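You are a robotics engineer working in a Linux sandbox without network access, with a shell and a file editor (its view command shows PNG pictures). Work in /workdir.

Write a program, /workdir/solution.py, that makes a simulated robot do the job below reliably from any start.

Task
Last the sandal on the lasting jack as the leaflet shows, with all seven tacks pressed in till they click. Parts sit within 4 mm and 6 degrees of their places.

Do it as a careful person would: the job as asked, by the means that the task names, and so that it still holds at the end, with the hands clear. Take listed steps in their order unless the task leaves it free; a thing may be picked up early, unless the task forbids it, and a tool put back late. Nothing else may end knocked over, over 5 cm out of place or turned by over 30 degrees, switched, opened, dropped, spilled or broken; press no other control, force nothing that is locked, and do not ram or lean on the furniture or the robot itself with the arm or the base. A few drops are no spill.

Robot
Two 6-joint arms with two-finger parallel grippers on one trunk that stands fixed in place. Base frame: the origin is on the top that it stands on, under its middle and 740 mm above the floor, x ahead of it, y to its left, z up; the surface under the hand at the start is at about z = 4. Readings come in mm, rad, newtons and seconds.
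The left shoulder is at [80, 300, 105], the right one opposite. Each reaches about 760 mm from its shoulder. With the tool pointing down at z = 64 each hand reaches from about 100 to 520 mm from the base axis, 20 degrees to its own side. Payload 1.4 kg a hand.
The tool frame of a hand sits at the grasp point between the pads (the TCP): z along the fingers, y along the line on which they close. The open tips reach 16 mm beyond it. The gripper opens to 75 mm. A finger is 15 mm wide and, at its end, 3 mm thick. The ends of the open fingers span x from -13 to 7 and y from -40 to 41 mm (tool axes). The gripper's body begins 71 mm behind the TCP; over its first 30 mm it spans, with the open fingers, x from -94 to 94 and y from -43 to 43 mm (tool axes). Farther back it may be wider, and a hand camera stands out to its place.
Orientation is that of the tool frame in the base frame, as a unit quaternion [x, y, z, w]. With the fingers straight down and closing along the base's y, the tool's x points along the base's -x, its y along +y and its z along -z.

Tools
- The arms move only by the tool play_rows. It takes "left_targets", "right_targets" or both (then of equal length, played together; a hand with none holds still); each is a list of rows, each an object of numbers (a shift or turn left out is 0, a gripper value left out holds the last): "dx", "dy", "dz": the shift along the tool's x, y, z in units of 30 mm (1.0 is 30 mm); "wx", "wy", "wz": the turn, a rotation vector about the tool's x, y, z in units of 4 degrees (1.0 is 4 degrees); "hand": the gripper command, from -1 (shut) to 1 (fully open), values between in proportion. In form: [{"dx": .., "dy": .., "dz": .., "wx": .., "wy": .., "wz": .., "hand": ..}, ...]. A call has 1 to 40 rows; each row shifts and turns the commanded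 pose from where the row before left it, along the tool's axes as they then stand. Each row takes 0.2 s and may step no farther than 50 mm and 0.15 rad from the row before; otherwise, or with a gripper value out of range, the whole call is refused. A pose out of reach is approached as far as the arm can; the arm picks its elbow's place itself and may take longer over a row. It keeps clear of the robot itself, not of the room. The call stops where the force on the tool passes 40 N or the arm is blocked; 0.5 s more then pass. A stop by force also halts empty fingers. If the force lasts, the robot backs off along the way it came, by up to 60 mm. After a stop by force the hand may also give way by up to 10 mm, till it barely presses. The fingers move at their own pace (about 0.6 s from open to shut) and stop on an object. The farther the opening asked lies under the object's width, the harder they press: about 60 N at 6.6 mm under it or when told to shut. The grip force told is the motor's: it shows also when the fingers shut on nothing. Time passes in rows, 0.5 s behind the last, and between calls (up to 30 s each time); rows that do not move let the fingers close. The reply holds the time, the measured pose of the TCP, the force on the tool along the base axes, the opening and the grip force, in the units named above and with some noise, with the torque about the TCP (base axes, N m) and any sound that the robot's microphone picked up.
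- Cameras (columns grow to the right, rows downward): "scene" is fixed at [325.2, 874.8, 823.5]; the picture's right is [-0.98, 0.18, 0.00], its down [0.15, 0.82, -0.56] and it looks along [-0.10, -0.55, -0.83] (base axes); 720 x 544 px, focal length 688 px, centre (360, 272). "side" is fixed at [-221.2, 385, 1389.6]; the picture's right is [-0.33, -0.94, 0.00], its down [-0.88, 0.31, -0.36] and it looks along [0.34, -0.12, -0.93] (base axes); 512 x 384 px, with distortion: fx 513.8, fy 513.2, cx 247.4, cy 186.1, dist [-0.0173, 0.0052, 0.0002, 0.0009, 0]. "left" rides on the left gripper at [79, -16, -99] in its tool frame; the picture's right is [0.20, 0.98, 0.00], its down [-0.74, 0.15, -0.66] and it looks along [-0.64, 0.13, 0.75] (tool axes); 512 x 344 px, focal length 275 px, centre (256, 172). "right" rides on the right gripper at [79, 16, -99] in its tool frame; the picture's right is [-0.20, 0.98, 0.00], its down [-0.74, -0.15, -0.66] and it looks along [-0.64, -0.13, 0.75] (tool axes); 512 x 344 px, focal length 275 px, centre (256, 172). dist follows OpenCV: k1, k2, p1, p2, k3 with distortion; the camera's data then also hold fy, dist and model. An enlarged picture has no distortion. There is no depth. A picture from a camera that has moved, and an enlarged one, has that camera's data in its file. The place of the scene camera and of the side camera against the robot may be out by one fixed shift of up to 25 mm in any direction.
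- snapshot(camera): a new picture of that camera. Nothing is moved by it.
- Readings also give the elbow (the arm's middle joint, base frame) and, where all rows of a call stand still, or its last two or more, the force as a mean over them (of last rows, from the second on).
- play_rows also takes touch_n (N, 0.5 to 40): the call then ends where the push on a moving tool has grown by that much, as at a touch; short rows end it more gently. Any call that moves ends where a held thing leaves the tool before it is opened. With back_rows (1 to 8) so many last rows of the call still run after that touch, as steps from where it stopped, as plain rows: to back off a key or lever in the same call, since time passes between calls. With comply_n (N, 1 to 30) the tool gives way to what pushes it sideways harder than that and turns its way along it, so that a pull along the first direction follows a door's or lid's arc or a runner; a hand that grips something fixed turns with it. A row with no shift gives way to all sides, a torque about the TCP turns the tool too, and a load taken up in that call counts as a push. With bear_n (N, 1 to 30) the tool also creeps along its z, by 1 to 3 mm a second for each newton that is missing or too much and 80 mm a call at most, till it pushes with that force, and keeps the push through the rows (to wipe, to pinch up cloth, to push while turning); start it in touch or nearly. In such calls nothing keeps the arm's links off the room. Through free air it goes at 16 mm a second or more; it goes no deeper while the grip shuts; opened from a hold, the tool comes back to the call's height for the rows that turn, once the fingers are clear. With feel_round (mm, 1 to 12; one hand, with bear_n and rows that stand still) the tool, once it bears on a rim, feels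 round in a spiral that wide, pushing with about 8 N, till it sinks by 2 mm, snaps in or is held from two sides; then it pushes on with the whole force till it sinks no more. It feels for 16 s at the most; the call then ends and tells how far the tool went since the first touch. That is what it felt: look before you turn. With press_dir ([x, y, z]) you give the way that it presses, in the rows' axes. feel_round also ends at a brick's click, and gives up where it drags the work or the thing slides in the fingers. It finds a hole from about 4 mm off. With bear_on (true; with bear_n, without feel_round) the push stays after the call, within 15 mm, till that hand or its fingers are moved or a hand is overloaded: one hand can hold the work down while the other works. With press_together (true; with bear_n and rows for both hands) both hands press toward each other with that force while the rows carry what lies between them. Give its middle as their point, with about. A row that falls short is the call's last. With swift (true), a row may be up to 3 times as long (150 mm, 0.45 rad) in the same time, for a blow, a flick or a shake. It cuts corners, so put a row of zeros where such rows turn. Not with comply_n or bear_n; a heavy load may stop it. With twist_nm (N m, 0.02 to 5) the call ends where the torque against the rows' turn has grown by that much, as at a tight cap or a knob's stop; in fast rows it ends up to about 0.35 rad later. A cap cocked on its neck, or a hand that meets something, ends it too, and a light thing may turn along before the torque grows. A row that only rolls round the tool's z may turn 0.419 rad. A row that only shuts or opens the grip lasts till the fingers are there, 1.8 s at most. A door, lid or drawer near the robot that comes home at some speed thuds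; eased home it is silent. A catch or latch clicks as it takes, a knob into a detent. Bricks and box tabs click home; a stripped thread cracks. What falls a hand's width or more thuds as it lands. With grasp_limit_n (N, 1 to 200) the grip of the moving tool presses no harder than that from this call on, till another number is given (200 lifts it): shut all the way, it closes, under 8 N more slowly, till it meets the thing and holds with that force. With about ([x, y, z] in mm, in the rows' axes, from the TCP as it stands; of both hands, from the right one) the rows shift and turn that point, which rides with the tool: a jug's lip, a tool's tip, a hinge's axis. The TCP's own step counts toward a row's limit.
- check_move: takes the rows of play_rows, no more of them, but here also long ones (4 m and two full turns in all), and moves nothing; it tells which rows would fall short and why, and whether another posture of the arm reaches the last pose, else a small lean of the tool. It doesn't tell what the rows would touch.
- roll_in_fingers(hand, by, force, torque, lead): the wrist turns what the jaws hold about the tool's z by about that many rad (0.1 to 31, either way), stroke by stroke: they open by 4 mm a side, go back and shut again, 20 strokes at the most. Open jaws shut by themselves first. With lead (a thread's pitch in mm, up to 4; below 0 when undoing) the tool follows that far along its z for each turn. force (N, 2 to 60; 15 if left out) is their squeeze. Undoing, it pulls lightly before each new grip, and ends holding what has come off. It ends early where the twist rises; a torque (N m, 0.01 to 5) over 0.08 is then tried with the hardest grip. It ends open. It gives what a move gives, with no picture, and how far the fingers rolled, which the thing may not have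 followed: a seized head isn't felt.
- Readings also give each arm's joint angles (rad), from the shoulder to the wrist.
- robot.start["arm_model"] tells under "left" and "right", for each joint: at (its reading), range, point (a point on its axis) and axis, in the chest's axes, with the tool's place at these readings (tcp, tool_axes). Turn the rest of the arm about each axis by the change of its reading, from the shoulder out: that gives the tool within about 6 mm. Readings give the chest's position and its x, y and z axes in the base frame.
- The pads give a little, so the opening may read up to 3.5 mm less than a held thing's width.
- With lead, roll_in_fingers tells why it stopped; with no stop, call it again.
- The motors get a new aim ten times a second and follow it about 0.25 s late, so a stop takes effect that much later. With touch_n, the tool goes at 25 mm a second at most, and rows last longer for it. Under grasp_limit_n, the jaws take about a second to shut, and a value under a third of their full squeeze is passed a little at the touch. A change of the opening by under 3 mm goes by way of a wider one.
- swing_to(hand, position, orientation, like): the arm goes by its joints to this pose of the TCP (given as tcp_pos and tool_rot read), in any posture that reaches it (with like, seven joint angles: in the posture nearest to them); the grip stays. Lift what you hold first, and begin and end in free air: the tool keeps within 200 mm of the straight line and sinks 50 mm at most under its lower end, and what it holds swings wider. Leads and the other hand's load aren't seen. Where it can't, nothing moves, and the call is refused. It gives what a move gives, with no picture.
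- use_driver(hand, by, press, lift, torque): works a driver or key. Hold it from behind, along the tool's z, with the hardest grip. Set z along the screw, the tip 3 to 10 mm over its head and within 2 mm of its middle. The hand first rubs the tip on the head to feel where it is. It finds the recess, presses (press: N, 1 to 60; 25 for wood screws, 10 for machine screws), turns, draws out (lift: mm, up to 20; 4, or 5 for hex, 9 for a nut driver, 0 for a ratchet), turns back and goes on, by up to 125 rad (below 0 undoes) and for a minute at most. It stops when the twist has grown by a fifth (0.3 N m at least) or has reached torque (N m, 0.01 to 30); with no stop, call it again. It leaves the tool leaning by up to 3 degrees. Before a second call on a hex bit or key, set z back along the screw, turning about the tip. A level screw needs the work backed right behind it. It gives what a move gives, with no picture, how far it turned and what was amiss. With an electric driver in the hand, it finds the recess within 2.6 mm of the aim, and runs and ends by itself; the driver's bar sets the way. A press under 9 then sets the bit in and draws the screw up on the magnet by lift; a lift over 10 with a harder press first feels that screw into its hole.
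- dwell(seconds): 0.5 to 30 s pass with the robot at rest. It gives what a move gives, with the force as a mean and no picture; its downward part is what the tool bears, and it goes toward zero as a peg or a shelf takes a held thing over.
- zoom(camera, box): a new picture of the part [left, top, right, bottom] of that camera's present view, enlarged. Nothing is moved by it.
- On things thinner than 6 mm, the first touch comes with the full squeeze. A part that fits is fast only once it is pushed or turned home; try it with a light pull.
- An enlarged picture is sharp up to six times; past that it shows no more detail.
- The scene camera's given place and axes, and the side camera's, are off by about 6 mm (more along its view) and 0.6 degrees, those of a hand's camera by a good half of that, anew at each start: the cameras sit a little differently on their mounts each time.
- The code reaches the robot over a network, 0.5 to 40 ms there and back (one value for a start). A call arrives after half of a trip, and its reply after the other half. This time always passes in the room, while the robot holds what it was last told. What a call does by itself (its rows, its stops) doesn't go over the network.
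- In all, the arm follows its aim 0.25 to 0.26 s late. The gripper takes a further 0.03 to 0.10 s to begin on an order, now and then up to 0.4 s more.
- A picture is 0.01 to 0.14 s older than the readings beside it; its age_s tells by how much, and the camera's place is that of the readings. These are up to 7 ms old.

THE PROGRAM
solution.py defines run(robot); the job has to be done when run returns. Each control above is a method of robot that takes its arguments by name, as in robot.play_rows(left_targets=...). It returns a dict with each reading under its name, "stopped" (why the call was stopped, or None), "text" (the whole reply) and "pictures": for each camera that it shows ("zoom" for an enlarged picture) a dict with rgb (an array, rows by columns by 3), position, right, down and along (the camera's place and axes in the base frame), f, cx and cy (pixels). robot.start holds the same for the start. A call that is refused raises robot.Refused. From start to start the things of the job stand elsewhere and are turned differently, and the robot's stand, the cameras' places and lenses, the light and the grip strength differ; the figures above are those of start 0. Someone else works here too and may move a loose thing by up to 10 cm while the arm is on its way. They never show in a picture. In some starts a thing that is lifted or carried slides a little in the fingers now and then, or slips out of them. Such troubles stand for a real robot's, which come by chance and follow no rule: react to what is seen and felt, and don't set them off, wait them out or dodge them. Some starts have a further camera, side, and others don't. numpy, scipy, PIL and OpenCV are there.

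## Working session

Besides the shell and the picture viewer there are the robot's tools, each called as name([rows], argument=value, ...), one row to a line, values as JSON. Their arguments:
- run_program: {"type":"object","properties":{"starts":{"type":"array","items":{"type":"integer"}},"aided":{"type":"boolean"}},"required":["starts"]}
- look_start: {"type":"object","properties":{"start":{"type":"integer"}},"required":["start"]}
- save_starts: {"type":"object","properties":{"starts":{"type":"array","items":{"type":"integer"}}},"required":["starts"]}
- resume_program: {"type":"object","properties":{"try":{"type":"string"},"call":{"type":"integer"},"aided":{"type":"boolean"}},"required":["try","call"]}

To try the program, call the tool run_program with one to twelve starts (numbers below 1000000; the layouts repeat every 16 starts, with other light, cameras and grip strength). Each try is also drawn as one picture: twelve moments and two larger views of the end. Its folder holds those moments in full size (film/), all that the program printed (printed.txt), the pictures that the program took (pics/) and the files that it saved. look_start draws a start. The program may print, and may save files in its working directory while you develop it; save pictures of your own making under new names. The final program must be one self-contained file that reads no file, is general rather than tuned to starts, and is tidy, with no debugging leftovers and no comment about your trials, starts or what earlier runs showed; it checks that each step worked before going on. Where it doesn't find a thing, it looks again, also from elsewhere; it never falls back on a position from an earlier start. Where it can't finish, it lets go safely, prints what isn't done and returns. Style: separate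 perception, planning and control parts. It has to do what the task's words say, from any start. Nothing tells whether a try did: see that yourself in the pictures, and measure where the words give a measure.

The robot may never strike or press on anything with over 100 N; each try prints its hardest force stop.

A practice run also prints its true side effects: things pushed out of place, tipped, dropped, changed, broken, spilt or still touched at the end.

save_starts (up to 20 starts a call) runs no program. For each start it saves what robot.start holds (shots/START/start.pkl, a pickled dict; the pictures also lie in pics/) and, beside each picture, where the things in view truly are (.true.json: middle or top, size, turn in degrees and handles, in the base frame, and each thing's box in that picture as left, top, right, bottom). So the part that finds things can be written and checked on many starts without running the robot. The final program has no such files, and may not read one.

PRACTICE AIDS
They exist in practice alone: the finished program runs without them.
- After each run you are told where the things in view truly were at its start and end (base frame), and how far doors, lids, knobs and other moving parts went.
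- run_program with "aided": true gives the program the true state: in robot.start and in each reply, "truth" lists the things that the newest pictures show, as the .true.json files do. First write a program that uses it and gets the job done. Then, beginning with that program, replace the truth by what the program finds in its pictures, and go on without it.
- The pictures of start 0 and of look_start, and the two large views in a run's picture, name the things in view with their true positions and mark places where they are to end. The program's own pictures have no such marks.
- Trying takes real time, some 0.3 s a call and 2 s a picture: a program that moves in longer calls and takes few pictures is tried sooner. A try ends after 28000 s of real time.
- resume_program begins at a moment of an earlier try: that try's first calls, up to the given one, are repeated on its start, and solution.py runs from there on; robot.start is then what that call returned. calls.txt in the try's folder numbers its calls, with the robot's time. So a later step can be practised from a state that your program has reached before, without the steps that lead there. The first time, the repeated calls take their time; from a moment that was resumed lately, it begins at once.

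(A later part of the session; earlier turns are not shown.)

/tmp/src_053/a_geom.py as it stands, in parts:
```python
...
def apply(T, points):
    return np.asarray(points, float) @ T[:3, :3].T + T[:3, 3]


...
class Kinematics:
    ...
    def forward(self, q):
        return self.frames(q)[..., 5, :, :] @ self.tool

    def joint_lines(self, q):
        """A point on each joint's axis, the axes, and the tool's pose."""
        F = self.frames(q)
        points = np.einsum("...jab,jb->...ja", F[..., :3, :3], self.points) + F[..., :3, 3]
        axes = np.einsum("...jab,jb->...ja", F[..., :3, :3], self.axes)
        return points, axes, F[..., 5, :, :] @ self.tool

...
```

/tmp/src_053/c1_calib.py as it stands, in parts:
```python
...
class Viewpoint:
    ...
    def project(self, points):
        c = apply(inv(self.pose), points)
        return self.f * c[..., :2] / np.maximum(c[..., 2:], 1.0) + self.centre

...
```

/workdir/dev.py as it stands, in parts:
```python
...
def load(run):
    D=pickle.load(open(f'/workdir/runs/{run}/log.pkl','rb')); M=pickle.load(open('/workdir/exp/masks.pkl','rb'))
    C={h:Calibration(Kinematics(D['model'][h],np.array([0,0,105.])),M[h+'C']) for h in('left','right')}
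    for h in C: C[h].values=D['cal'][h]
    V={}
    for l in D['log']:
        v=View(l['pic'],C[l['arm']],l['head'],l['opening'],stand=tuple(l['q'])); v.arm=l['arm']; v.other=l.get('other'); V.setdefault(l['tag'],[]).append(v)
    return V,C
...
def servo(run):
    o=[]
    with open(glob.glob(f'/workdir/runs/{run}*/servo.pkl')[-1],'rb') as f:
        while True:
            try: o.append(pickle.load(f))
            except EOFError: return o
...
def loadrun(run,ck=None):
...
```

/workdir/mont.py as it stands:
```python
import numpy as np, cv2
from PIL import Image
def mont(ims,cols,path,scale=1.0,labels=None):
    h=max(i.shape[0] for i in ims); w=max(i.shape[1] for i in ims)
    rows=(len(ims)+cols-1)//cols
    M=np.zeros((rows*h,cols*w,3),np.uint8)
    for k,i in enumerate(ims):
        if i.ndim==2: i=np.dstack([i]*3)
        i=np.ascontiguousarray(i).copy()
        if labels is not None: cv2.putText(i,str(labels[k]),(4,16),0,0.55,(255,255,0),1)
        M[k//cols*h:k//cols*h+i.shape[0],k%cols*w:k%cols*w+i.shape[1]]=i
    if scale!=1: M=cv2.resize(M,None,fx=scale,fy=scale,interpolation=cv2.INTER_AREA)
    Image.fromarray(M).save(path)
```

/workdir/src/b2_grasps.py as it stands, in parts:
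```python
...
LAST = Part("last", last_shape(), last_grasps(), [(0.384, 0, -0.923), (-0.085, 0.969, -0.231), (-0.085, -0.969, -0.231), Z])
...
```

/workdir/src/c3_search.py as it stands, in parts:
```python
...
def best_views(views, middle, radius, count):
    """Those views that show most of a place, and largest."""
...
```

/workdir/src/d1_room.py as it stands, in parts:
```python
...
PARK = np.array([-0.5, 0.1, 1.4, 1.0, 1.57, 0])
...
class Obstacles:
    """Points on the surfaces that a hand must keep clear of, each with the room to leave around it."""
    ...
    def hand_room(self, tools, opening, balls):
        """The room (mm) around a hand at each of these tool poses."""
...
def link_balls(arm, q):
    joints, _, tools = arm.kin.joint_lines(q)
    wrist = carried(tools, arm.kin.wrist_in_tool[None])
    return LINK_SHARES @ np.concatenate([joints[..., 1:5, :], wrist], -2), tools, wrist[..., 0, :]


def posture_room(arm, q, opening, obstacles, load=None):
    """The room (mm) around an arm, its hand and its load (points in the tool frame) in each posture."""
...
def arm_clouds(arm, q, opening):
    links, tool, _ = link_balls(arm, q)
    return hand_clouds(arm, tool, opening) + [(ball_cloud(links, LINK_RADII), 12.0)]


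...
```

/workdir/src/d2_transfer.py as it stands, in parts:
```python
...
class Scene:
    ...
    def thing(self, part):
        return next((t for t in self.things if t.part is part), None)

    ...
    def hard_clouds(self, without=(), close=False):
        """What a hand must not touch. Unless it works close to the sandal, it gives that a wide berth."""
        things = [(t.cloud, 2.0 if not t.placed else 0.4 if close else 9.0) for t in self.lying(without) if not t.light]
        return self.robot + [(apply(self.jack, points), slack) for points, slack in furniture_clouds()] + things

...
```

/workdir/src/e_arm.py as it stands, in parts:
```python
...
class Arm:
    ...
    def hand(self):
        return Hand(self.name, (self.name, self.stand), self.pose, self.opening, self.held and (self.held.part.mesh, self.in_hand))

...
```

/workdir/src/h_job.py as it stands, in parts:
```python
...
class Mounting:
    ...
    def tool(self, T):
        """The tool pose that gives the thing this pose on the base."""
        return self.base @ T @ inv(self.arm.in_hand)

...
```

View /tmp/a.png

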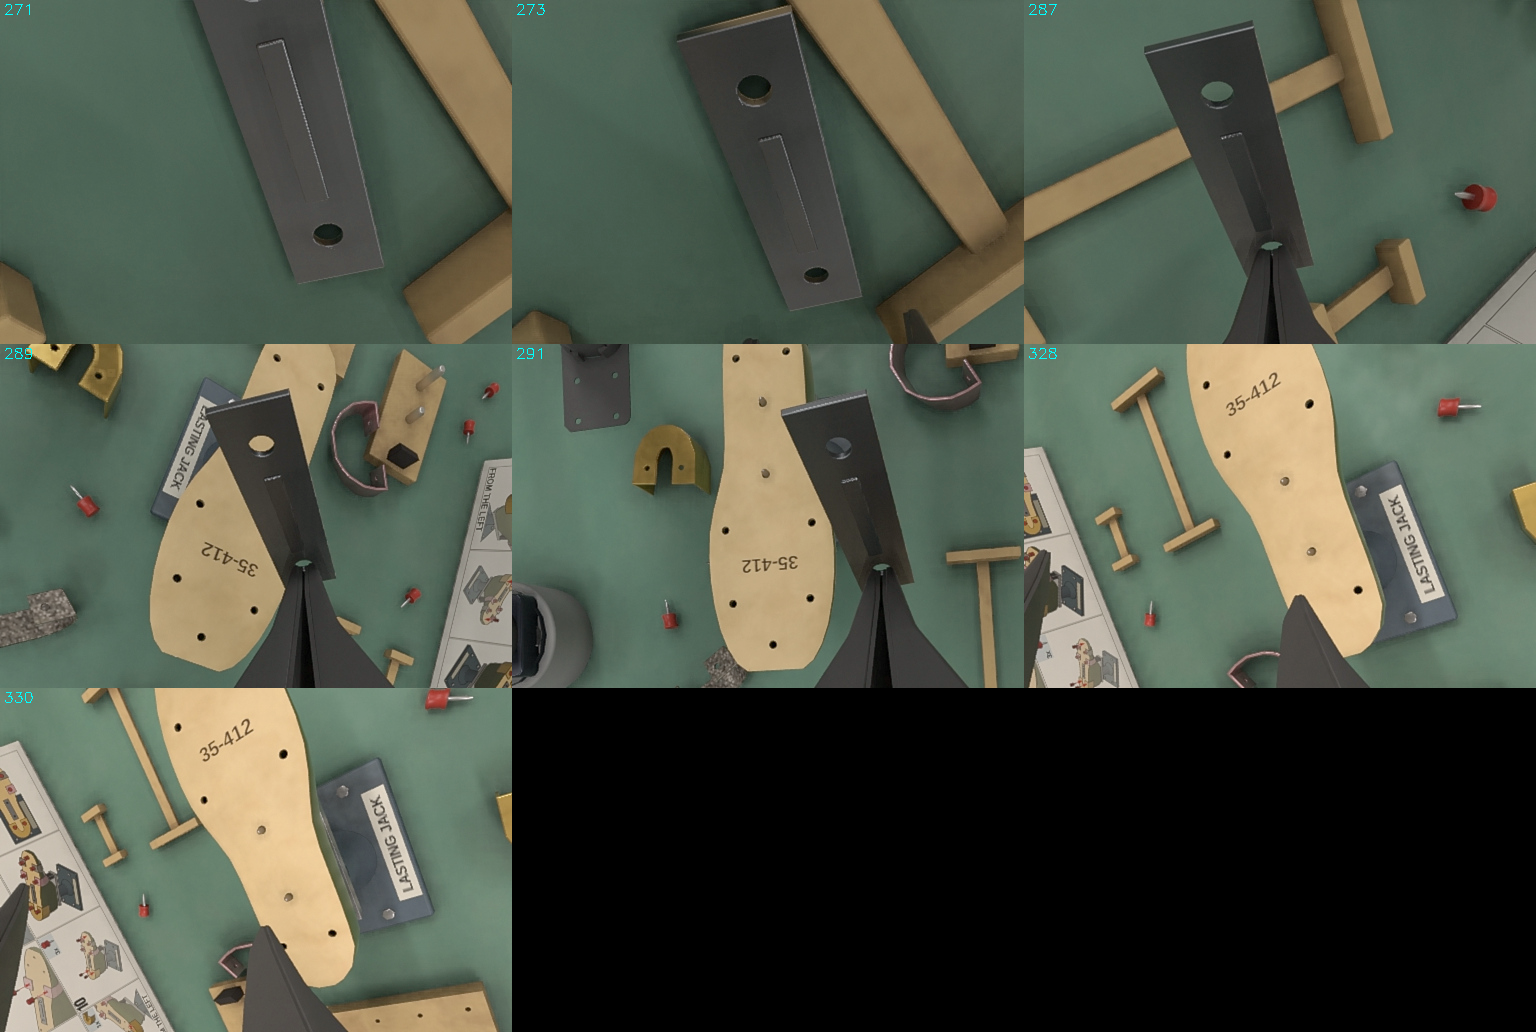

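```bash
cd /workdir && sed -n 1,5p runs/055_start100/calls.txt | cut -c1-200; grep -n "" runs/055_start100/calls.txt | sed -n '286,335p' | cut -c1-160; cat > /tmp/t1.py <<'E'
from dev import *
job,V=loadrun('055_start100','0375')
for v in V:
    if 265<=v.call<=440 and v.hand.name=='right': print(v.call, round(v.hand.opening,1), v.hand.tool[:3,3].round())
E
python - < /tmp/t1.py; cat src/e_arm.py
```

```text
1 1.7 s play_rows
2 3.2 s play_rows
3 5.4 s play_rows
4 7.4 s play_rows
5 7.4 s snapshot
286:286 564.1 s play_rows
287:287 564.2 s zoom
288:288 569.9 s play_rows
289:289 569.9 s zoom
290:290 573.4 s play_rows
291:291 573.5 s zoom
292:292 577.1 s play_rows
293:293 577.1 s snapshot
294:294 581.8 s play_rows
295:295 586.5 s play_rows
296:296 586.5 s snapshot
297:297 591.1 s play_rows
298:298 595.4 s play_rows
299:299 595.4 s snapshot
300:300 599.4 s play_rows
301:301 603.3 s play_rows
302:302 603.3 s snapshot
303:303 608.3 s play_rows
304:304 615.0 s play_rows
305:305 615.0 s snapshot
306:306 620.5 s play_rows
307:307 625.6 s play_rows
308:308 625.6 s snapshot
309:309 631.0 s play_rows
310:310 631.0 s snapshot
311:311 636.0 s play_rows
312:312 636.0 s snapshot
313:313 642.2 s play_rows
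314:314 642.2 s zoom
315:315 646.4 s play_rows
316:316 646.4 s zoom
317:317 652.9 s play_rows
318:318 658.3 s play_rows
319:319 658.3 s snapshot
320:320 663.7 s play_rows
321:321 663.7 s snapshot
322:322 675.0 s play_rows
323:323 675.0 s zoom
324:324 681.1 s play_rows
325:325 685.2 s play_rows
326:326 685.2 s zoom
327:327 690.3 s play_rows
328:328 690.3 s zoom
329:329 693.0 s play_rows
330:330 693.0 s zoom
331:331 701.7 s play_rows
332:332 701.7 s snapshot
333:333 707.6 s play_rows
334:334 712.1 s play_rows
335:335 712.1 s snapshot
265 74.8 [ 414. -136.  133.]
267 74.8 [427. -32. 113.]
269 74.8 [447. -69. 104.]
271 28.6 [441.  10.  59.]
273 28.6 [436.  14.  31.]
285 0.5 [443. -12. 118.]
287 0.5 [428. -76.  79.]
289 0.5 [257. -24. 290.]
291 0.5 [348. -28. 286.]
293 0.5 [ 435. -186.  155.]
299 0.5 [ 132. -165.  156.]
305 0.5 [492. -98. 154.]
319 0.5 [ 461. -293.  142.]
321 0.5 [104. 135. 184.]
323 0.5 [369.  86. 107.]
335 0.5 [ 343. -106.  137.]
338 0.5 [ 74. 198. 141.]
340 0.5 [128. 197. 155.]
355 0.5 [254.  17. 316.]
357 0.5 [304. -14. 266.]
360 0.5 [198. 226. 200.]
367 0.5 [ 62. 198. 110.]
370 0.5 [ 63. 194. 121.]
373 0.5 [ 550. -134.  142.]
375 0.5 [ 357. -205.  136.]
377 0.5 [258. -16. 310.]
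379 0.5 [335.  11. 287.]
402 0.5 [ 37. 184. 115.]
426 0.5 [155. 158. 243.]


# ======================================================================
# Control: one arm with its gripper and its camera
# ======================================================================

class Trouble(Exception):
    """A step did not go as planned."""


class Stopped(Trouble):
    """The robot ended a move before its last row."""


class Barred(Stopped):
    """The robot kept the arm from a pose."""


def eased(length):
    """The shares of a way at which its rows end; the length is given in longest rows."""
    for count in itertools.count(1):
        k = np.arange(count)
        pace = np.minimum(np.minimum((k + 1) / 2.2, ((count - k) / 3.6) ** 1.6), 1)
        if pace.sum() >= length:
            return np.cumsum(pace) / pace.sum()


class Arm:
    """Poses and joint angles are the true ones, by the calibration, unless they are called readings."""

    STIFFNESS = np.array([80, 80, 80, 10, 10, 10.0])        # N m / rad
    FRICTION = np.array([2.6, 5.5, 5.5, 4.5, 2.8, 2.7]) / 1000      # rad by which a moving joint trails
    STICTION = np.array([6, 10, 12, 10, 10, 8]) / 1000              # and by which a resting one may stick
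    MOST_LEAD = 0.19        # rad; an arm that trails by more counts as blocked
    BENDING = 0.05          # what the links give, as a share of what the motors give

    def __init__(self, robot, name):
        self.robot, self.name = robot, name
        self.kin = Kinematics(robot.start["arm_model"][name], np.round(np.array(robot.start["chest position"]) / 5) * 5)
        self.heading, self.bias, self.stand, self.held, self.in_hand = np.zeros(6), np.zeros(6), 0, None, None
        self.grasp = self.partner = None
        self.lens, self.mounts, self.barred, self.trail = robot.start["pictures"][name], [], [], []
        self.snapped = self.thudded = False     # what has been heard while this arm moved
        self.doubt = 0.0        # how little the commanded pose is known since a move was cut short (0 to 1)
        self.read(robot.start)
        self.command, self.parked = self.kin.forward(self.q_read), False
        self.calibration = Calibration(self.kin, inv(self.reading) @ told_pose(self.lens))
        self.balls = hand_balls(np.sign(self.calibration.told_mount[1, 3]))

    def read(self, reply):
        self.reading = pose(reply[self.name + "_tcp_pos"], Rotation.from_quat(reply[self.name + "_tool_rot"]).as_matrix())
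        self.q_read = self.kin.inverse(self.kin.level @ self.reading)
        self.opening, self.force = reply[self.name + "_opening"], np.array(reply[self.name + "_ft_force"])

    @property
    def q(self):
        return self.q_read + self.calibration.error(self.q_read, self.heading)

    @property
    def pose(self):
        return self.kin.forward(self.q)

    @property
    def camera(self):
        return self.pose @ self.calibration.mount()

    def learn_camera(self, views):
        """Takes the camera's told mount and its colour cast from all its pictures so far."""
        mounts = np.array(self.mounts)
        self.calibration.told_mount = pose(mounts[:, :3, 3].mean(0), Rotation.from_matrix(mounts[:, :3, :3]).mean().as_matrix())
        self.calibration.bench_hue = bench_hue(views)
        for view in views:
            view.update()

    def level(self, change):
        self.kin.level, self.command = change @ self.kin.level, change @ self.command

    def margin(self, q):
        """How far (rad) postures are from the joints' ends, and from those that the robot does not allow."""
        margin = np.array(self.kin.margin(q - self.calibration.values[:6]))
        folded = (margin > 0) & ((q[..., 2] > 2.0) | (np.abs(q[..., 0]) > 1.5))
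        if folded.any():
            room = guarded_room(self.kin, q[folded], 20) - 60 * np.maximum(q[folded][:, 2] - 2.45, 0)
            margin[folded] = np.minimum(margin[folded], LEAST_MARGIN + (room + 22) / 190)
        for barred in self.barred:
            margin = np.minimum(margin, joint_span(q, barred) / 200 - 0.1)
        return margin

    def hold(self, thing, in_hand=None):
        self.held, self.in_hand = thing, in_hand
        if thing:
            thing.pose = self.pose @ in_hand

    def give(self, q, force, point):
        """By how much the joints' commands must lead for a force (N) on the world at a point of the tool."""
        points, axes, tool = self.kin.joint_lines(q)
        return np.cross(axes, apply(tool, point) - points) @ force / 1000 / self.STIFFNESS

    def carrying(self, q):
        if not self.held or self.held.part is not LAST:
            return 0
        return self.give(q, LAST_WEIGHT * Z, apply(self.in_hand, LAST_BALANCE))

    def resting(self):
        """The commanded pose under which the arm stays where it is and presses on nothing."""
        return self.kin.forward(self.q_read + self.bias + self.carrying(self.q))

    def rows(self, commands):
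        steps = [inv(a) @ b for a, b in zip([self.command, *commands], commands)]
        values = [np.r_[step[:3, 3] / 30, rotvec(step) / (4 * DEG)].tolist() for step in steps]
        return [dict(zip(("dx", "dy", "dz", "wx", "wy", "wz"), row)) for row in values]

    def play(self, commands, opening=None, **options):
        """Plays commanded poses as rows; a step that is too long for a row takes several."""
        steps = [(a, b, int(np.divide(gap(a, b), (49, 0.145)).max()) + 1) for a, b in zip([self.command, *commands], commands)]
        poses = [self.command] + [blend(a, b, (k + 1) / count) for a, b, count in steps for k in range(count)]
        rows, self.command = self.rows(poses[1:]), commands[-1]
        if opening is not None:
            rows[0]["hand"] = float(np.clip(2 * opening / OPEN - 1, -1, 1))
        self.stand, self.parked = self.stand + 1, False
        for first in range(0, len(rows), 40):
            reply = self.robot.play_rows(**{self.name + "_targets": rows[first:first + 40]}, **options)
            self.read(reply)
            self.partner.read(reply)
            heard = " ".join(line for line in reply["text"].splitlines() if "heard" in line)
            self.snapped |= "snap" in heard or "click" in heard
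            self.thudded |= "thud" in heard
            if reply["stopped"]:
                self.command, self.doubt = self.resting(), 1.0
                raise Stopped(f"the {self.name} arm was stopped: {reply['stopped']}")
            if short := re.search(r"out of reach.*?row (\d+).*?short by ([\d.]+) mm and ([\d.]+) rad", reply["text"]):
                before, aim = poses[first + int(short[1]) - 1:][:2]
                share = np.divide([float(short[2]), float(short[3])], np.add(gap(before, aim), (0.5, 0.01))).max()
                self.command, self.doubt = blend(aim, before, min(share, 1)), 0.7
                raise Barred(f"the {self.name} arm has fallen short")

    def follow(self, path, opening=None, press=None, free=True):
        """Goes through postures, one a row. Each joint's command leads by what its friction and its load take.

        press adds a lead for each row. Only a free arm learns from where it comes to rest.
        """
        q, start, heading, commands = self.q, self.q_read, self.heading, []
        lead = self.kin.inverse(self.command) - self.q_read - self.carrying(q) - self.bias
        lead = np.clip(lead, -self.STICTION, self.STICTION)
        for k, target in enumerate(path):
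            way = np.sign(target - q) * (np.abs(target - q) > 0.0005)
            lead = np.where(way == 0, lead, way * np.maximum(way * lead, self.FRICTION))
            q, heading = np.where(way == 0, q, target), np.where(way == 0, heading, way)
            reading = q - self.calibration.error(q, heading)
            commands.append(reading + lead + self.bias + self.carrying(q) + (0 if press is None else press[k]))
        servo = dict(arm=self.name, before=self.q_read, old=self.kin.inverse(self.command), commands=np.array(commands), target=path[-1] - self.calibration.error(path[-1], heading), bias=self.bias, carrying=self.carrying(q), free=free, press=press)  #D
        if press is None:
            self.check(np.array(commands))
        before = start if len(path) < 3 else reading - 0.01 * heading
        self.heading = self.heading if len(path) < 3 else heading
        try:
            self.play(self.kin.forward(np.array(commands)), opening)
        except Barred:
            self.barred += [path[-1]] * (press is None)
            raise
        finally:
            self.heading = np.clip(self.heading + (self.q_read - before) / self.calibration.PLAY[0], -1, 1)
            if self.held:
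                self.held.pose = self.pose @ self.in_hand
        keep_servo(dict(servo, after=self.q_read))  #D
        if free:
            self.learn(commands[-1], self.q_read - start, heading)

    def learn(self, command, moved, heading):
        """Learns from where a free move has ended how the joints sag, and what the commanded pose truly is."""
        lead, far = command - self.q_read - self.carrying(self.q), np.abs(moved).max() > 0.1
        error = self.doubt * (lead - heading * self.FRICTION - self.bias)
        error += lead - error - np.clip(lead - error, -0.04, 0.04)
        self.command, lead = self.kin.forward(command - error), lead - error
        self.doubt = min(self.doubt / (1 + self.doubt * far), 0.6) * (self.doubt > 0.1)
        self.bias = self.bias + (0.6 if far else 0.3) * (moved * heading > 0.002) * (lead - heading * self.FRICTION - self.bias)
        self.bias = np.clip(self.bias, lead - self.STICTION, lead + self.STICTION)

    def check(self, postures):
        """Asks the robot about a way that leads close to its own body, and bars the postures that it refuses."""
        rooms = guarded_room(self.kin, postures, self.opening)
        if rooms.min() < 40:
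            some = postures[::-1][::len(postures) // 40 + 1][::-1]
            if "fall short" in self.robot.check_move(**{self.name + "_targets": self.rows(self.kin.forward(some))})["text"]:
                self.barred.append(postures[rooms.argmin()] + self.q - self.q_read)
                raise Trouble(f"the {self.name} arm may not go so near the robot")

    def may_reach(self, tool, opening):
        """Asks the robot about a tool pose close to its own body, and bars the posture if it is refused."""
        q = self.kin.inverse(tool)
        if guarded_room(self.kin, q, opening) > 30:
            return True
        if abs(opening - self.opening) > 3:
            self.grip(opening)
        rows = self.rows([self.kin.forward(q - self.calibration.error(q) + self.bias)])
        allowed = "no clear posture" not in self.robot.check_move(**{self.name + "_targets": rows})["text"]
        self.barred += [q] * (not allowed)
        say("  may reach", self.name, tool[:3, 3].round(), allowed)  #D
        return allowed

    def paced(self, postures, step):
        """Rows along a fine chain of postures that start and end gently."""
        if np.isnan(postures).any() or self.margin(postures[1:]).min() < min(self.margin(postures[0]), 0) - 0.01:
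            raise Trouble(f"the {self.name} arm cannot reach that far")
        tools = self.kin.forward(postures)
        gaps = np.array([gap(a, b) for a, b in zip(tools, tools[1:])])
        strain = np.abs([self.carrying(q) for q in postures[::-6]]).max(0)
        turns = np.abs(np.diff(postures, axis=0)) / np.maximum(0.8 * (self.MOST_LEAD - 1.25 * strain) - 0.015, 0.015)
        run = np.r_[0, np.cumsum(np.c_[gaps / [step, min(0.125, step / 180)], turns].max(1) + 1e-9)]
        marks = eased(run[-1]) * run[-1]
        return np.column_stack([np.interp(marks, run, joint) for joint in postures.T])

    def travel(self, route, opening=None, slowly=False):
        step, self.trail = 14 if slowly else 26 if self.held and self.held.part is LAST else 43, []
        self.follow(np.concatenate([self.paced(np.linspace(a, b, 30), step) for a, b in zip([self.q] + route, route)]), opening)

    def line(self, poses, step):
        poses = [self.pose] + list(poses)
        self.trail += poses[:-1]
        fine = [blend(a, b, share) for a, b in zip(poses, poses[1:]) for share in np.arange(6) / 6] + poses[-1:]
        return self.paced(self.kin.inverse(np.array(fine)), step)

    def move(self, poses, step=14, opening=None, free=True):
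        """Moves the tool in straight lines through poses."""
        self.follow(self.line(poses, step), opening, free=free)

    def back_out(self, step=8):
        """Goes back, without the loops, along the straight moves made since the tool was last in free air."""
        poses, k = [self.pose], len(self.trail)
        while k > 0:
            k = next((n for n in range(k) if gap(self.trail[n], poses[-1])[0] < 9), k - 1)
            poses.append(self.trail[k])
        if len(poses) > 1:
            self.move(poses[1:], step, free=False)
        self.trail = []

    def settle(self, T, point=(0, 0, 8), within=0.5, along=Z, tries=8, free=True):
        """Nudges the arm till a point of the tool is where the pose T puts it; along one direction it may be farther off.

        The joints stick and slip, so each nudge uses only the few that promise the least scatter.
        """
        weights = np.eye(3) - 0.7 * np.outer(along, along)
        for attempt in range(tries):
            q, now = self.q, self.pose
            miss = np.r_[weights @ (apply(T, point) - apply(now, point)), 25 * rotvec(T @ inv(now))]
            say("    settle", miss.round(1))  #D
            if np.linalg.norm(miss) > 4 or np.linalg.norm(miss[3:]) > 0.8:
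                self.move([T], 8, free=free)
                if attempt and np.linalg.norm(miss[:3]) > 4 and gap(now, self.pose)[0] < 0.6:
                    raise Trouble(f"the {self.name} hand is held up")
            elif np.linalg.norm(miss[:3]) < within * (1 + attempt / 10):
                break
            else:
                points, axes, _ = self.kin.joint_lines(q)
                levers, best = np.c_[np.cross(axes, apply(now, point) - points) @ weights, 25 * axes], (np.inf, 0)
                for joints in (list(c) for n in (1, 2, 3) for c in itertools.combinations(range(6), n)):
                    turns = np.zeros(6)
                    turns[joints] = np.linalg.lstsq(levers[joints].T, miss, rcond=None)[0]
                    cost = ((turns @ levers - miss) ** 2).sum() + ((0.0016 * levers[joints]) ** 2).sum() + 200 * turns @ turns
                    best = (cost, turns) if cost < best[0] else best
                self.follow([q + best[1]], free=free)

    def grip(self, opening, force=200):
        self.play([self.command], opening, grasp_limit_n=force)

    def touch_down(self, direction, expected, most=8.0):
        """Creeps along a direction till the tool is held up, about the expected distance on. Returns how far it went."""
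        start, ahead = self.pose, expected + 1.5
        while True:
            self.move([shifted(start, ahead * direction)], 4, free=False)
            gone = np.dot(self.pose[:3, 3] - start[:3, 3], direction)
            say("  touch", round(ahead, 1), round(gone, 1), self.force)  #D
            if ahead - gone > 1.4 or ahead > expected + most:
                return gone
            ahead += 2.0

    def press(self, poses, point, force, step=4):
        """Moves through poses while a point of the tool pushes with a force (N), or with what a soft posture bears.

        Returns by how much the links then bend, so that the tool is not as far along as it reads.
        """
        path = self.line(poses, step)
        path, lead = np.r_[path, path[-1:]], self.give(path[-1], force, point)
        shares = np.minimum(0.5 + np.arange(len(path)) / 4, 1) * min(self.MOST_LEAD / np.abs(lead).max(), 1)
        with contextlib.suppress(Stopped):
            self.follow(path, press=np.outer(shares, lead), free=False)
        return self.BENDING * np.dot(apply(self.command, point) - apply(self.reading, point), unit(force))

    def relax(self):
        self.play([self.resting()])

    def look(self, points=None, border=6.0):
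        """A picture, enlarged so that it just holds these points with a border (mm) around them."""
        width, height = self.lens["rgb"].shape[1::-1]
        span = width
        if points is not None:
            seen = apply(inv(self.camera), points)
            depth = np.maximum(seen[:, 2:], 30)
            pixels = self.lens["f"] * seen[:, :2] / depth + [self.lens["cx"], self.lens["cy"]]
            margin = self.lens["f"] * border / depth
            low, high = np.maximum((pixels - margin).min(0), 0), np.minimum((pixels + margin).max(0), [width, height])
            span = max(((high - low) * [1, width / height]).max(), width / 6)
        if span > 0.85 * width:
            picture = self.robot.snapshot(camera=self.name)["pictures"][self.name]
        else:
            size = np.array([span, span * height / width])
            corner = np.clip((low + high - size) / 2, 0, [width, height] - size)
            picture = self.robot.zoom(camera=self.name, box=[float(v) for v in np.r_[corner, corner + size]])["pictures"]["zoom"]
        self.mounts.append(inv(self.reading) @ told_pose(picture))
        view = View(picture, self.calibration, self.heading, self.hand, self.beside)
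        keep_view(self, view)  #D
        return view

    @property
    def hand(self):
        return Hand(self.name, (self.name, self.stand), self.pose, self.opening, self.held and (self.held.part.mesh, self.in_hand))

    @property
    def beside(self):
        return None if self.partner.parked else self.partner.hand

    def viewpoint(self, q):
        return Viewpoint(self.lens, self.calibration.mount(), self.hand._replace(tool=self.kin.forward(q)), self.beside)
```

```bash
cd /workdir && for s in 103 97 96 99 101 106 109; do echo == $s; grep -h "TROUBLE\|TEXT\|RAKE\|LOST\|TIGHT\|HAND" runs/055_start$s/log.txt | grep -v "heard: snap'\]" | cut -c1-190; tail -1 runs/055_start$s/log.txt | cut -c1-60; done; cat > /tmp/t1.py <<'E'
from dev import *
import glob
f=sorted(glob.glob('/workdir/runs/055_start100/ck/*.pkl'))[-1][-8:-4]
job,V=loadrun('055_start100',f)
print([(v.call, round(v.hand.opening,1)) for v in V if v.call>426 and v.hand.name=='right'][::6])
E
python - < /tmp/t1.py
```

```text
== 103
 128  284s cpu 80|   TIGHT ROUTE 2 4
 184  396s cpu101| TROUBLE no hand can get at the shank
 568  904s cpu149| RAKE tack right [126. 266.   6.] [ 42. -74.   0.] [120. 285.  16.] [-0.22  0.61 -0.76] [-0.59  0.53  0.6 ] 2.530041033212148
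 589  934s cpu151| TROUBLE no hand can get at the tack
 805 1258s cpu180| TROUBLE the tack is not held as it should be
 969 1518s cpu211| real 2729.9707956314087
== 97
 453  708s cpu106|   TIGHT ROUTE 1 2
 697 1093s cpu144| real 2115.1128072738647
== 96
 286  454s cpu 66| TEXT ["left hand out of reach, approached as far as the arm can: row 2 (row 2: the arm would meet the robot's body; short by 7.0 mm and 0.035 rad)"]
 287  455s cpu 66| TEXT ["left hand out of reach, approached as far as the arm can: row 1 (row 1: the arm would meet the robot's body; short by 5.0 mm and 0.017 rad)"]
 296  462s cpu 67| TEXT ["left hand out of reach, approached as far as the arm can: row 2 (row 2: the arm would meet the robot's body; short by 7.0 mm and 0.035 rad)"]
 297  463s cpu 67| TEXT ["left hand out of reach, approached as far as the arm can: row 2 (row 2: the arm would meet the robot's body; short by 7.0 mm and 0.035 rad)"]
 537  808s cpu 97| TROUBLE no hand can slide the heel piece home
 542  824s cpu 98| TROUBLE no hand can slide the heel piece home
 546  833s cpu 98| TROUBLE no hand can slide the heel piece home
 550  838s cpu 99| TROUBLE no hand can slide the heel piece home
 554  843s cpu 99| TROUBLE no hand can slide the heel piece home
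 558  849s cpu100| TROUBLE no hand can slide the heel piece home
 562  856s cpu100| TROUBLE no hand can slide the heel piece home
 739 1105s cpu126| real 2093.941774368286
== 99
  91  196s cpu 58| HAND OVER last [494.81  16.15 288.83]
 487  713s cpu 98| TEXT ['stopped in row 4 (left hand): the arm was blocked; the commanded pose is now the measured one']
 543  803s cpu108| TEXT ['heard: snap', 'stopped in row 4 (left hand): the arm was blocked; the commanded pose is now the measured one']
 642  926s cpu126|   TIGHT ROUTE 1 3
 770 1125s cpu147| real 2267.938849210739
== 101
  67  202s cpu 61| TROUBLE the tack is not where it was
  73  237s cpu 80| TROUBLE the tack is not where it was
  79  268s cpu 96| TROUBLE the tack is not where it was
  96  294s cpu100| TROUBLE the last is not held as it should be
 105  313s cpu106| TROUBLE there is no room to lay the last down
 106  313s cpu108| TROUBLE there is no room to lay the last down
 107  313s cpu110| TROUBLE there is no room to lay the last down
 108  313s cpu112| TROUBLE there is no room to lay the last down
 109  313s cpu114| HAND OVER last [220.09  71.67 228.12]
 113  330s cpu114| TROUBLE the last is not where it was
 114  330s cpu116| HAND OVER last [226.92 120.18 307.38]
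 310  568s cpu131| TEXT ['stopped in row 1 (right hand): the held thing left the tool; the commanded pose is now the measured one']
 310  568s cpu131| TROUBLE the right arm was stopped: stopped in row 1 (right hand): the held thing left the tool; the commanded pose is now the measured one
 328  590s cpu133| TROUBLE the vamp strap is not where it was
 343  621s cpu136| HAND OVER vamp strap [293.78  28.34 286.42]
 452  807s cpu177| TROUBLE the tack is not where it was
 595 1066s cpu234| TROUBLE the tack is not where it was
 722 1317s cpu285| RAKE heel piece left [ 59. 139.  17.] [85.  0.  0.] [ 18. 138.  19.] [ 0.01  0.04 -1.  ] [ 0.06 -1.   -0.04] 0.23425509251942628
 743 1351s cpu287| TROUBLE no hand can get at the heel piece
 922 1651s cpu384| RAKE tack right [240. -95.   5.] [-43. -74.   0.] [249. -75.  14.] [ 0.61  0.13 -0.78] [-0.64 -0.5  -0.58] 0.27270325511473026
 933 1671s cpu386| TROUBLE no hand can get at the tack
 995 1776s cpu400| real 3413.9537630081177
== 106
  73  174s cpu 51| TROUBLE the right hand is held up
 100  217s cpu 59| TROUBLE the vamp strap is not where it was
 125  275s cpu 82| TROUBLE the tack is not where it was
 236  449s cpu100| TROUBLE the shank is not held as it should be
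 256  485s cpu101| TROUBLE the shank is not held as it should be
 275  514s cpu103| TROUBLE the shank is not held as it should be
 319  576s cpu107| TROUBLE the shank is not where it was
 610  979s cpu144| TROUBLE the toe band is not where it was
 866 1368s cpu210| TROUBLE no hand can get at the tack
 938 1515s cpu239| TROUBLE the left hand is held up
 956 1558s cpu251| TROUBLE the left hand is held up
1024 1690s cpu269| real 2924.0212960243225
== 109
 278  464s cpu 70| TROUBLE the vamp strap is not where it was
 332  592s cpu101| HAND OVER vamp strap [335.63   5.75 264.56]
 716 1138s cpu157| RAKE tack right [111. 233.   6.] [ -0. -85.   0.] [119. 254.  16.] [-0.15  0.47 -0.87] [-0.51  0.72  0.47] 2.542424216252564
 718 1145s cpu159|   TIGHT ROUTE 1 4
 719 1145s cpu159| TROUBLE the right arm may not go so near the robot
 790 1263s cpu183| RAKE tack right [109. 233.   5.] [ -0. -85.   0.] [117. 254.  14.] [-0.19  0.51 -0.84] [-0.51  0.68  0.53] 2.7932643291337813
 792 1267s cpu187|   TIGHT ROUTE 2 3
 795 1289s cpu187| TEXT ['the left upper arm leant on something, up to 4 N']
 809 1308s cpu189| TROUBLE no hand can get at the tack
 897 1459s cpu204| real 2817.518168449402
[(456, 0.5), (495, 0.5), (517, 0.5), (547, 0.5), (577, 0.5), (621, 0.5), (639, 74.6), (691, 74.6), (753, 74.6), (765, 74.6), (813, 74.6), (831, 74.6), (867, 74.6), (896, 74.6)]
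```

```bash
cd /workdir && ./seg 055_start109 786 812 "found\|blind" | cut -c1-200 | head -50; echo; ./seg 055_start96 505 570 "settle\|CHECK" | cut -c1-200 | head -70
```

```text
 790| examined tack [111 233 6] [109 233 5] 0.97 1.04
 790| RAKE tack right [109 233 5] [-0 -85 0] [117 254 14] [-0.19 0.51 -0.84] [-0.51 0.68 0.53] 2.79
 792| TIGHT ROUTE 2 3
 795| TEXT ['the left upper arm leant on something, up to 4 N']
 801| touch 4.5 1.8 [0.4 1.2 2.5]
 809| examined tack [109 153 5] [108 158 6] 0.06 -0.53
 809| TROUBLE no hand can get at the tack
 809| CHECKPOINT after step 610 MB

 505| PICK heel piece left width 58.6 open 75 cost 0.23+0.06 [0.02 0.01 -1]
 507| refit heel piece 0.92 1 [-0.1 0 -1.4] [-0 -0.2 -1.4] [1.7 -0.1 0.3]
 509| refit heel piece 0.92 2 [0.4 0 -0.4] [-0 -0.4 -0.4] [0 0 -0.1]
 514| shut heel piece 58.1 21.8 for 58.6 [0.8 0.7 2] [-0.5 -0.1 0.7]
 516| in hand heel piece 0.76 0.99 [-0.2 -0.2 -0.5] [0 1.5 1]
 516| way [[2, 0, 13.2], [16, 0, 9.2], [28, -0, 7.2], [34, 0, 4.2]]
 517| watch 9 0.43 [[0.8, -0.4, 0.3]] own 0.89
 520| measured 2 0.67 0.65 | 0.89 1.66 w0.88 base [-0.4 1.2 1.4] [-0.5 -0.1 -0.7] held [0.2 0.1 0.3] [0.3 -0.8 0.4] [1, 2.6, 0.5]
 526| measured 4 0.68 1.25 | 0.89 3.28 w0.87 base [0.3 0.3 -0.1] [-0 -0.1 -0.1] held [-0 0 0.1] [0.1 -0.1 -0] [0.9, 2.1, 0.8]
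 526| lined up [[0, -0.1, 0.3], [0.2, -0.1, 0.5]]
 527| short [[-0.5, 0.6, 0.8], [-0.4, 0.6, 1]] [0.3 0.1 -0.1] [0.8 0 1.3]
 529| measured 4 0.67 1.24 | 0.89 1.60 w0.89 base [-0.1 0 -0.1] [-0 0.2 -0] held [0 -0 0.1] [-0 -0 -0.1] [0.5, 2, 0.7]
 530| watch 14 0.39 [[0.8, -0.5, 0.3]] own 0.81
 532| measured 2 0.70 0.60 | 0.89 1.61 w0.89 base [0.1 0.2 0.1] [0.1 0.2 -0] held [-0 -0 -0] [-0.1 -0 -0.1] [0.2, 1.4, 1]
 532| lined up [[-0.5, 0, 0.1], [-0.5, 0, 0.2]]
 537| inspected 0.72 1.38 | 0.95 1.79 w0.94 [32.7 0.7 4.5] [0.7 -0.1 -0.2]
 537| verdict [1.5 0.5]
 537| STEP heel piece None 1
 537| verdict [1.5 0.5]
 537| verdict [1.5 0.5]
 537| TROUBLE no hand can slide the heel piece home
 542| audit 0.81 [0.8 0.1 0.4] [0.6 -0.1 0.4] [-0.2 -0.5 0.4] [-0 0 0]
 542| inspected 0.77 1.94 | 0.94 1.83 w0.93 [86.7 0.1 3.7] [0.4 -0.7 -0.1]
 542| audit shank 0.48 (0.69, 0.23)
 542| STEP heel piece None 2
 542| verdict [2.1 0.4]
 542| verdict [2.1 0.4]
 542| TROUBLE no hand can slide the heel piece home
 546| audit 0.79 [-0.3 -0.4 -1.3] [-0.5 -0.5 -0.1] [-0.8 -1.1 -0.2] [-0.4 -0.2 -0]
 546| inspected 0.78 1.89 | 0.93 1.94 w0.91 [86.6 0.3 4.4] [-0.7 -0.3 -0.2]
 546| audit shank 0.51 (0.65, 0.55)
 546| STEP heel piece None 3
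 546| verdict [2 0.6]
 546| verdict [2 0.6]
 546| TROUBLE no hand can slide the heel piece home
 550| audit 0.79 [1.3 0.7 1.3] [0.4 0.3 -0.1] [0.5 -0.6 0.9] [0 0 -0]
 550| inspected 0.75 1.93 | 0.97 1.96 w0.96 [86.8 -0.1 3.9] [0.9 -0.7 0.2]
 550| audit shank 0.45 (0.75, 0.27)
 550| STEP heel piece None 4
 550| verdict [2.8 0.6]
 550| verdict [2.8 0.6]
 550| TROUBLE no hand can slide the heel piece home
 554| audit 0.84 [-0.6 1.2 -1.1] [-0.1 -0.4 0.1] [-0.3 0.6 0.4] [-0.2 -0.1 0]
 554| inspected 0.82 1.80 | 0.93 1.96 w0.93 [86.6 -0 4.7] [-0.1 -0.1 0.1]
 554| audit shank 0.48 (0.63, 0.83)
 554| STEP heel piece None 5
 554| verdict [2.3 0.2]
 554| verdict [2.3 0.2]
 554| TROUBLE no hand can slide the heel piece home
 558| audit 0.82 [0.8 -0.4 0.8] [-0.1 0 -0.1] [0.5 0.3 0.7] [-0.2 -0.2 -0.1]
 558| inspected 0.80 1.92 | 0.93 1.95 w0.91 [86.6 0 4.3] [-0.4 -0.2 0]
 558| audit shank 0.48 (0.59, 0.45)
 558| STEP heel piece None 6
 558| verdict [2.9 0.3]
 558| verdict [2.9 0.3]
 558| TROUBLE no hand can slide the heel piece home
 562| audit 0.82 [-0.2 -0.7 -1.5] [-0.1 -0.2 -0.2] [0.3 -0.3 -1] [-0.4 -0.5 -0.3]
 562| inspected 0.81 1.79 | 0.94 1.96 w0.91 [86.5 0.2 4.3] [-0.1 -0.2 -0]
 562| audit shank 0.49 (0.55, 0.48)
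 562| STEP heel piece None 7
 562| verdict [2.6 1.2]
 562| verdict [2.6 1.2]
 562| TROUBLE no hand can slide the heel piece home
 566| audit 0.84 [-0.1 0.1 -0.5] [0.1 -0 -0] [0.1 -0.4 -1.6] [-0.3 -0.5 -0.2]
 566| inspected 0.81 1.83 | 0.94 1.97 w0.90 [86.3 0 4.6] [-0.3 0.1 0.1]
 566| audit shank 0.49 (0.36, 0.77)
 566| STEP heel piece None 8
 566| verdict [2.5 2.3]
 566| verdict [2.5 2.3]
 566| verdict [2.5 2.3]
```

```bash
cd /workdir && ls runs/055_start109/ck | tr '\n' ' '; cat > /tmp/t1.py <<'E'
from dev import *
import dev
job,V=loadrun('055_start109','0809')
for a in job.arms:
    l,t,w=link_balls(a,PARK); print(a.name, a.kin.base, 'elbow',l[5].round(),'tool',t[:3,3].round(),'wrist',w.round(), a.kin.joint_lines(PARK)[0].round())
E
python - < /tmp/t1.py; grep -n "servo" devwrap.py | head; ls runs/055_start109 runs/055_start109/film
```

```text
0073.pkl 0107.pkl 0115.pkl 0140.pkl 0149.pkl 0176.pkl 0212.pkl 0236.pkl 0248.pkl 0267.pkl 0278.pkl 0315.pkl 0350.pkl 0366.pkl 0392.pkl 0401.pkl 0427.pkl 0436.pkl 0465.pkl 0475.pkl 0490.pkl 0517.pkl 0527.pkl 0548.pkl 0560.pkl 0587.pkl 0602.pkl 0613.pkl 0638.pkl 0674.pkl 0702.pkl 0710.pkl 0719.pkl 0751.pkl 0783.pkl 0809.pkl 0830.pkl 0861.pkl 0896.pkl 0897.pkl left [ 60.  300.   64.1] elbow [ 97. 321. 367.] tool [404. 489. 230.] wrist [346. 457. 389.] [[ 59. 300.  63.]
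 [ 76. 309. 105.]
 [ 97. 321. 367.]
 [306. 436. 447.]
 [373. 473. 413.]
 [365. 468. 361.]]
right [  60.  -300.    64.1] elbow [  97. -323.  366.] tool [ 404. -490.  227.] wrist [ 346. -460.  386.] [[  59. -300.   62.]
 [  76. -310.  103.]
 [  97. -323.  366.]
 [ 307. -439.  445.]
 [ 374. -475.  410.]
 [ 365. -470.  358.]]
26:def keep_servo(d):
27:    with open('servo.pkl', 'ab') as f: pickle.dump(dict(d, call=_STATE['calls']), f)
runs/055_start109:
calls.txt
ck
film
film.png
log.txt
o
pics
printed.txt
servo.pkl
solution.py
views.pkl

runs/055_start109/film:
00_0s.png
01_39s.png
02_111s.png
03_165s.png
04_250s.png
05_351s.png
06_490s.png
07_679s.png
08_935s.png
09_1095s.png
10_1280s.png
11_1459s.png
```

```bash
cd /workdir && cat > /tmp/t1.py <<'E'
from dev import *
import dev
job,V=loadrun('055_start109','0783')
S=[]
f=open('runs/055_start109/servo.pkl','rb')
while True:
    try: S.append(pickle.load(f))
    except EOFError: break
L,R=job.arms
for s in S:
    if 790<=s['call']<=800:
        print(s['call'],s['arm'],len(s['commands']))
        if s['arm']=='right' and len(s['commands'])>10:
            q=s['commands']; q=q+R.calibration.values[:6]
            other=Obstacles(arm_clouds(L,PARK,75),-1e4)
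            hard=Obstacles(job.scene.hard_clouds(close=True))
            for k in range(0,len(q),4):
                l,t,w=link_balls(R,q[k])
                d=np.linalg.norm(np.r_[apply(t,R.balls[:,:3]),t[None,:3,3]][:,:2]-[78,311],axis=1)-np.r_[R.balls[:,3],0]
                print(k,t[:3,3].round(),t[:3,2],'other',posture_room(R,q[k][None],0,other).round(1),other.hand_room(t[None],0,R.balls).round(1),'hard',posture_room(R,q[k][None],0,hard).round(1), 'axis dist',d.min().round(),d.argmin())
E
python - < /tmp/t1.py
```

```text
792 left 12
796 right 85
0 [ 413. -485.  232.] [ 0.55 -0.28 -0.79] other [20.] [20.] hard [20.] axis dist 735.0 9
4 [ 444. -440.  239.] [ 0.6  -0.2  -0.77] other [20.] [20.] hard [20.] axis dist 711.0 9
8 [ 467. -389.  244.] [ 0.64 -0.12 -0.76] other [20.] [20.] hard [20.] axis dist 683.0 9
12 [ 484. -335.  250.] [ 0.67 -0.02 -0.75] other [20.] [20.] hard [20.] axis dist 651.0 9
16 [ 492. -280.  255.] [ 0.68  0.07 -0.73] other [20.] [20.] hard [20.] axis dist 617.0 9
20 [ 494. -224.  260.] [ 0.68  0.16 -0.72] other [20.] [20.] hard [20.] axis dist 581.0 9
24 [ 488. -168.  265.] [ 0.66  0.26 -0.71] other [20.] [20.] hard [20.] axis dist 542.0 9
28 [ 476. -114.  270.] [ 0.63  0.35 -0.69] other [20.] [20.] hard [20.] axis dist 502.0 9
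32 [456. -61. 275.] [ 0.59  0.43 -0.68] other [20.] [20.] hard [20.] axis dist 461.0 9
36 [430. -12. 279.] [ 0.54  0.51 -0.67] other [20.] [20.] hard [20.] axis dist 419.0 9
40 [399.  35. 284.] [ 0.48  0.59 -0.65] other [20.] [20.] hard [20.] axis dist 378.0 9
44 [362.  77. 288.] [ 0.41  0.65 -0.64] other [20.] [20.] hard [20.] axis dist 337.0 8
48 [320. 114. 292.] [ 0.33  0.71 -0.63] other [20.] [20.] hard [20.] axis dist 288.0 8
52 [275. 146. 296.] [ 0.25  0.75 -0.61] other [20.] [20.] hard [20.] axis dist 241.0 8
56 [226. 173. 300.] [ 0.16  0.78 -0.6 ] other [20.] [20.] hard [20.] axis dist 198.0 8
60 [208. 183. 292.] [ 0.12  0.78 -0.61] other [20.] [20.] hard [20.] axis dist 182.0 8
64 [192. 203. 245.] [ 0.05  0.74 -0.67] other [20.] [20.] hard [20.] axis dist 156.0 8
68 [173. 219. 195.] [-0.03  0.68 -0.73] other [20.] [20.] hard [20.] axis dist 132.0 8
72 [151. 229. 146.] [-0.1   0.62 -0.78] other [20.] [20.] hard [20.] axis dist 110.0 16
76 [128. 234.  96.] [-0.17  0.54 -0.82] other [20.] [20.] hard [20.] axis dist 92.0 8
80 [121. 234.  76.] [-0.19  0.52 -0.83] other [20.] [20.] hard [20.] axis dist 87.0 8
84 [121. 234.  55.] [-0.19  0.52 -0.83] other [20.] [20.] hard [20.] axis dist 87.0 8
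799 right 8
```

```bash
cd /workdir && sed -n 788,800p runs/055_start109/calls.txt; grep -h "leant\|leaned" runs/*/log.txt | cut -c1-150 | head; cat > /tmp/t1.py <<'E'
from dev import *
job,V=loadrun('055_start109','0783')
S=[]
f=open('runs/055_start109/servo.pkl','rb')
while True:
    try: S.append(pickle.load(f))
    except EOFError: break
L,R=job.arms
for s in S:
    if 786<=s['call']<=800:
        a=L if s['arm']=='left' else R
        print(s['call'],s['arm'],len(s['commands']), s['after'], a.kin.forward(s['after'])[:3,3].round())
        if s['call']==796:
            q=s['commands']
            for k in (56,64,72,76,80,84):
                print(k, R.kin.joint_lines(q[k])[0].round().tolist(), R.kin.forward(q[k])[:3,0])
E
python - < /tmp/t1.py
```

```text
788 1261.4 s check_move
789 1263.2 s play_rows
790 1263.2 s zoom
791 1264.4 s check_move
792 1267.3 s play_rows
793 1271.5 s check_move
794 1280.2 s play_rows
795 1288.7 s play_rows
796 1290.2 s play_rows
797 1291.3 s play_rows
798 1291.4 s check_move
799 1293.5 s play_rows
800 1293.5 s check_move
 795 1289s cpu187| TEXT ['the left upper arm leant on something, up to 4 N']
786 left 22 [-0.26 -0.06  2.32  1.36  1.22  0.44] [168. 251.  79.]
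789 left 6 [-0.17 -0.18  2.38  1.32  1.19  0.2 ] [153. 245.  77.]
792 left 12 [-0.48  0.09  1.39  1.    1.57 -0.02] [407. 484. 237.]
796 right 85 [1.28 0.76 1.16 0.77 1.24 0.75] [131. 220.  52.]
56 [[59.0, -300.0, 62.0], [68.0, -282.0, 103.0], [111.0, -190.0, 346.0], [206.0, 6.0, 474.0], [243.0, 79.0, 456.0], [238.0, 82.0, 403.0]] [-0.62 -0.43 -0.66]
64 [[59.0, -300.0, 62.0], [66.0, -282.0, 103.0], [112.0, -166.0, 335.0], [200.0, 50.0, 432.0], [231.0, 123.0, 405.0], [222.0, 121.0, 352.0]] [-0.69 -0.49 -0.53]
72 [[59.0, -300.0, 62.0], [65.0, -281.0, 103.0], [115.0, -129.0, 312.0], [196.0, 108.0, 348.0], [220.0, 176.0, 307.0], [206.0, 165.0, 257.0]] [-0.79 -0.54 -0.29]
76 [[59.0, -300.0, 62.0], [65.0, -281.0, 103.0], [115.0, -111.0, 298.0], [189.0, 130.0, 303.0], [210.0, 195.0, 255.0], [194.0, 179.0, 207.0]] [-0.83 -0.54 -0.16]
80 [[59.0, -300.0, 62.0], [64.0, -281.0, 103.0], [115.0, -106.0, 294.0], [187.0, 136.0, 284.0], [206.0, 200.0, 234.0], [190.0, 183.0, 187.0]] [-0.83 -0.54 -0.12]
84 [[59.0, -300.0, 62.0], [64.0, -281.0, 103.0], [115.0, -104.0, 292.0], [187.0, 136.0, 264.0], [206.0, 200.0, 214.0], [190.0, 183.0, 167.0]] [-0.83 -0.54 -0.12]
799 right 8 [1.31 0.89 1.08 0.72 1.25 0.77] [123. 244.  17.]
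```

View /workdir/runs/055_start109/film/10_1280s.png

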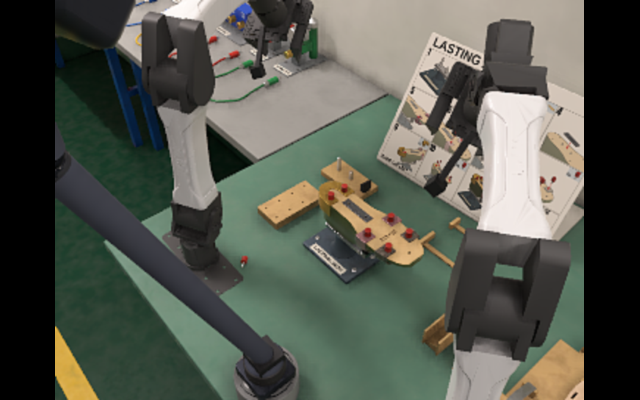

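```bash
cd /workdir && ./seg 055_start100 596 927 "blind" | grep "1[3-6][0-9]\]" | cut -c1-150 | head -50; ls runs/055_start100/ck | tail -12 | tr '\n' ' '
```

```text
 778| found shank [232 10 138] [259 -4 128] 0.88 0.08
 802| found shank [235 13 138] [287 57 160] 0.14 -0.07
 833| found shank [235 13 138] [232 15 128] 0.48 0.16
 858| found shank [235 13 138] [232 15 128] 0.48 0.16
 891| found shank [235 13 138] [244 21 136] 0.43 0.1
 917| found shank [235 13 138] [244 21 136] 0.43 0.1
0375.pkl 0437.pkl 0489.pkl 0545.pkl 0595.pkl 0661.pkl 0713.pkl 0757.pkl 0811.pkl 0867.pkl 0926.pkl 0927.pkl 
```

```bash
cd /workdir && cat > /tmp/t1.py <<'E'
from dev import *
import dev
job,V=loadrun('055_start100','0811')
sc=job.scene
place=np.array([232,10,138.])
vs=best_views(job.views,place,32,7); print(len(job.views),[(v.call,round(v.f)) for v in vs])
ims=[]
for v in vs[:6]:
    p=v.project(place).astype(int); im=np.pad((255*(v.rgb/255.)**0.8).astype(np.uint8),((200,200),(200,200),(0,0)))[p[1]+100:p[1]+300,p[0]+75:p[0]+325]
    ims.append(cv2.putText(cv2.resize(im,None,fx=2,fy=2),str(v.call),(3,14),0,0.5,(0,255,255),1))
o=np.vstack([np.hstack(ims[:3]),np.hstack(ims[3:6])]); cv2.imwrite('/tmp/a.png',o[...,::-1])
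last=sc.thing(LAST).pose; print(last[:3,3], apply(inv(last),place))
E
python - < /tmp/t1.py
```

```text
0 []Traceback (most recent call last):
  File "<stdin>", line 11, in <module>
    return _nx.concatenate(arrs, 1, dtype=dtype, casting=casting)
           ~~~~~~~~~~~~~~~^^^^^^^^^^^^^^^^^^^^^^^^^^^^^^^^^^^^^^^
ValueError: need at least one array to concatenate
```

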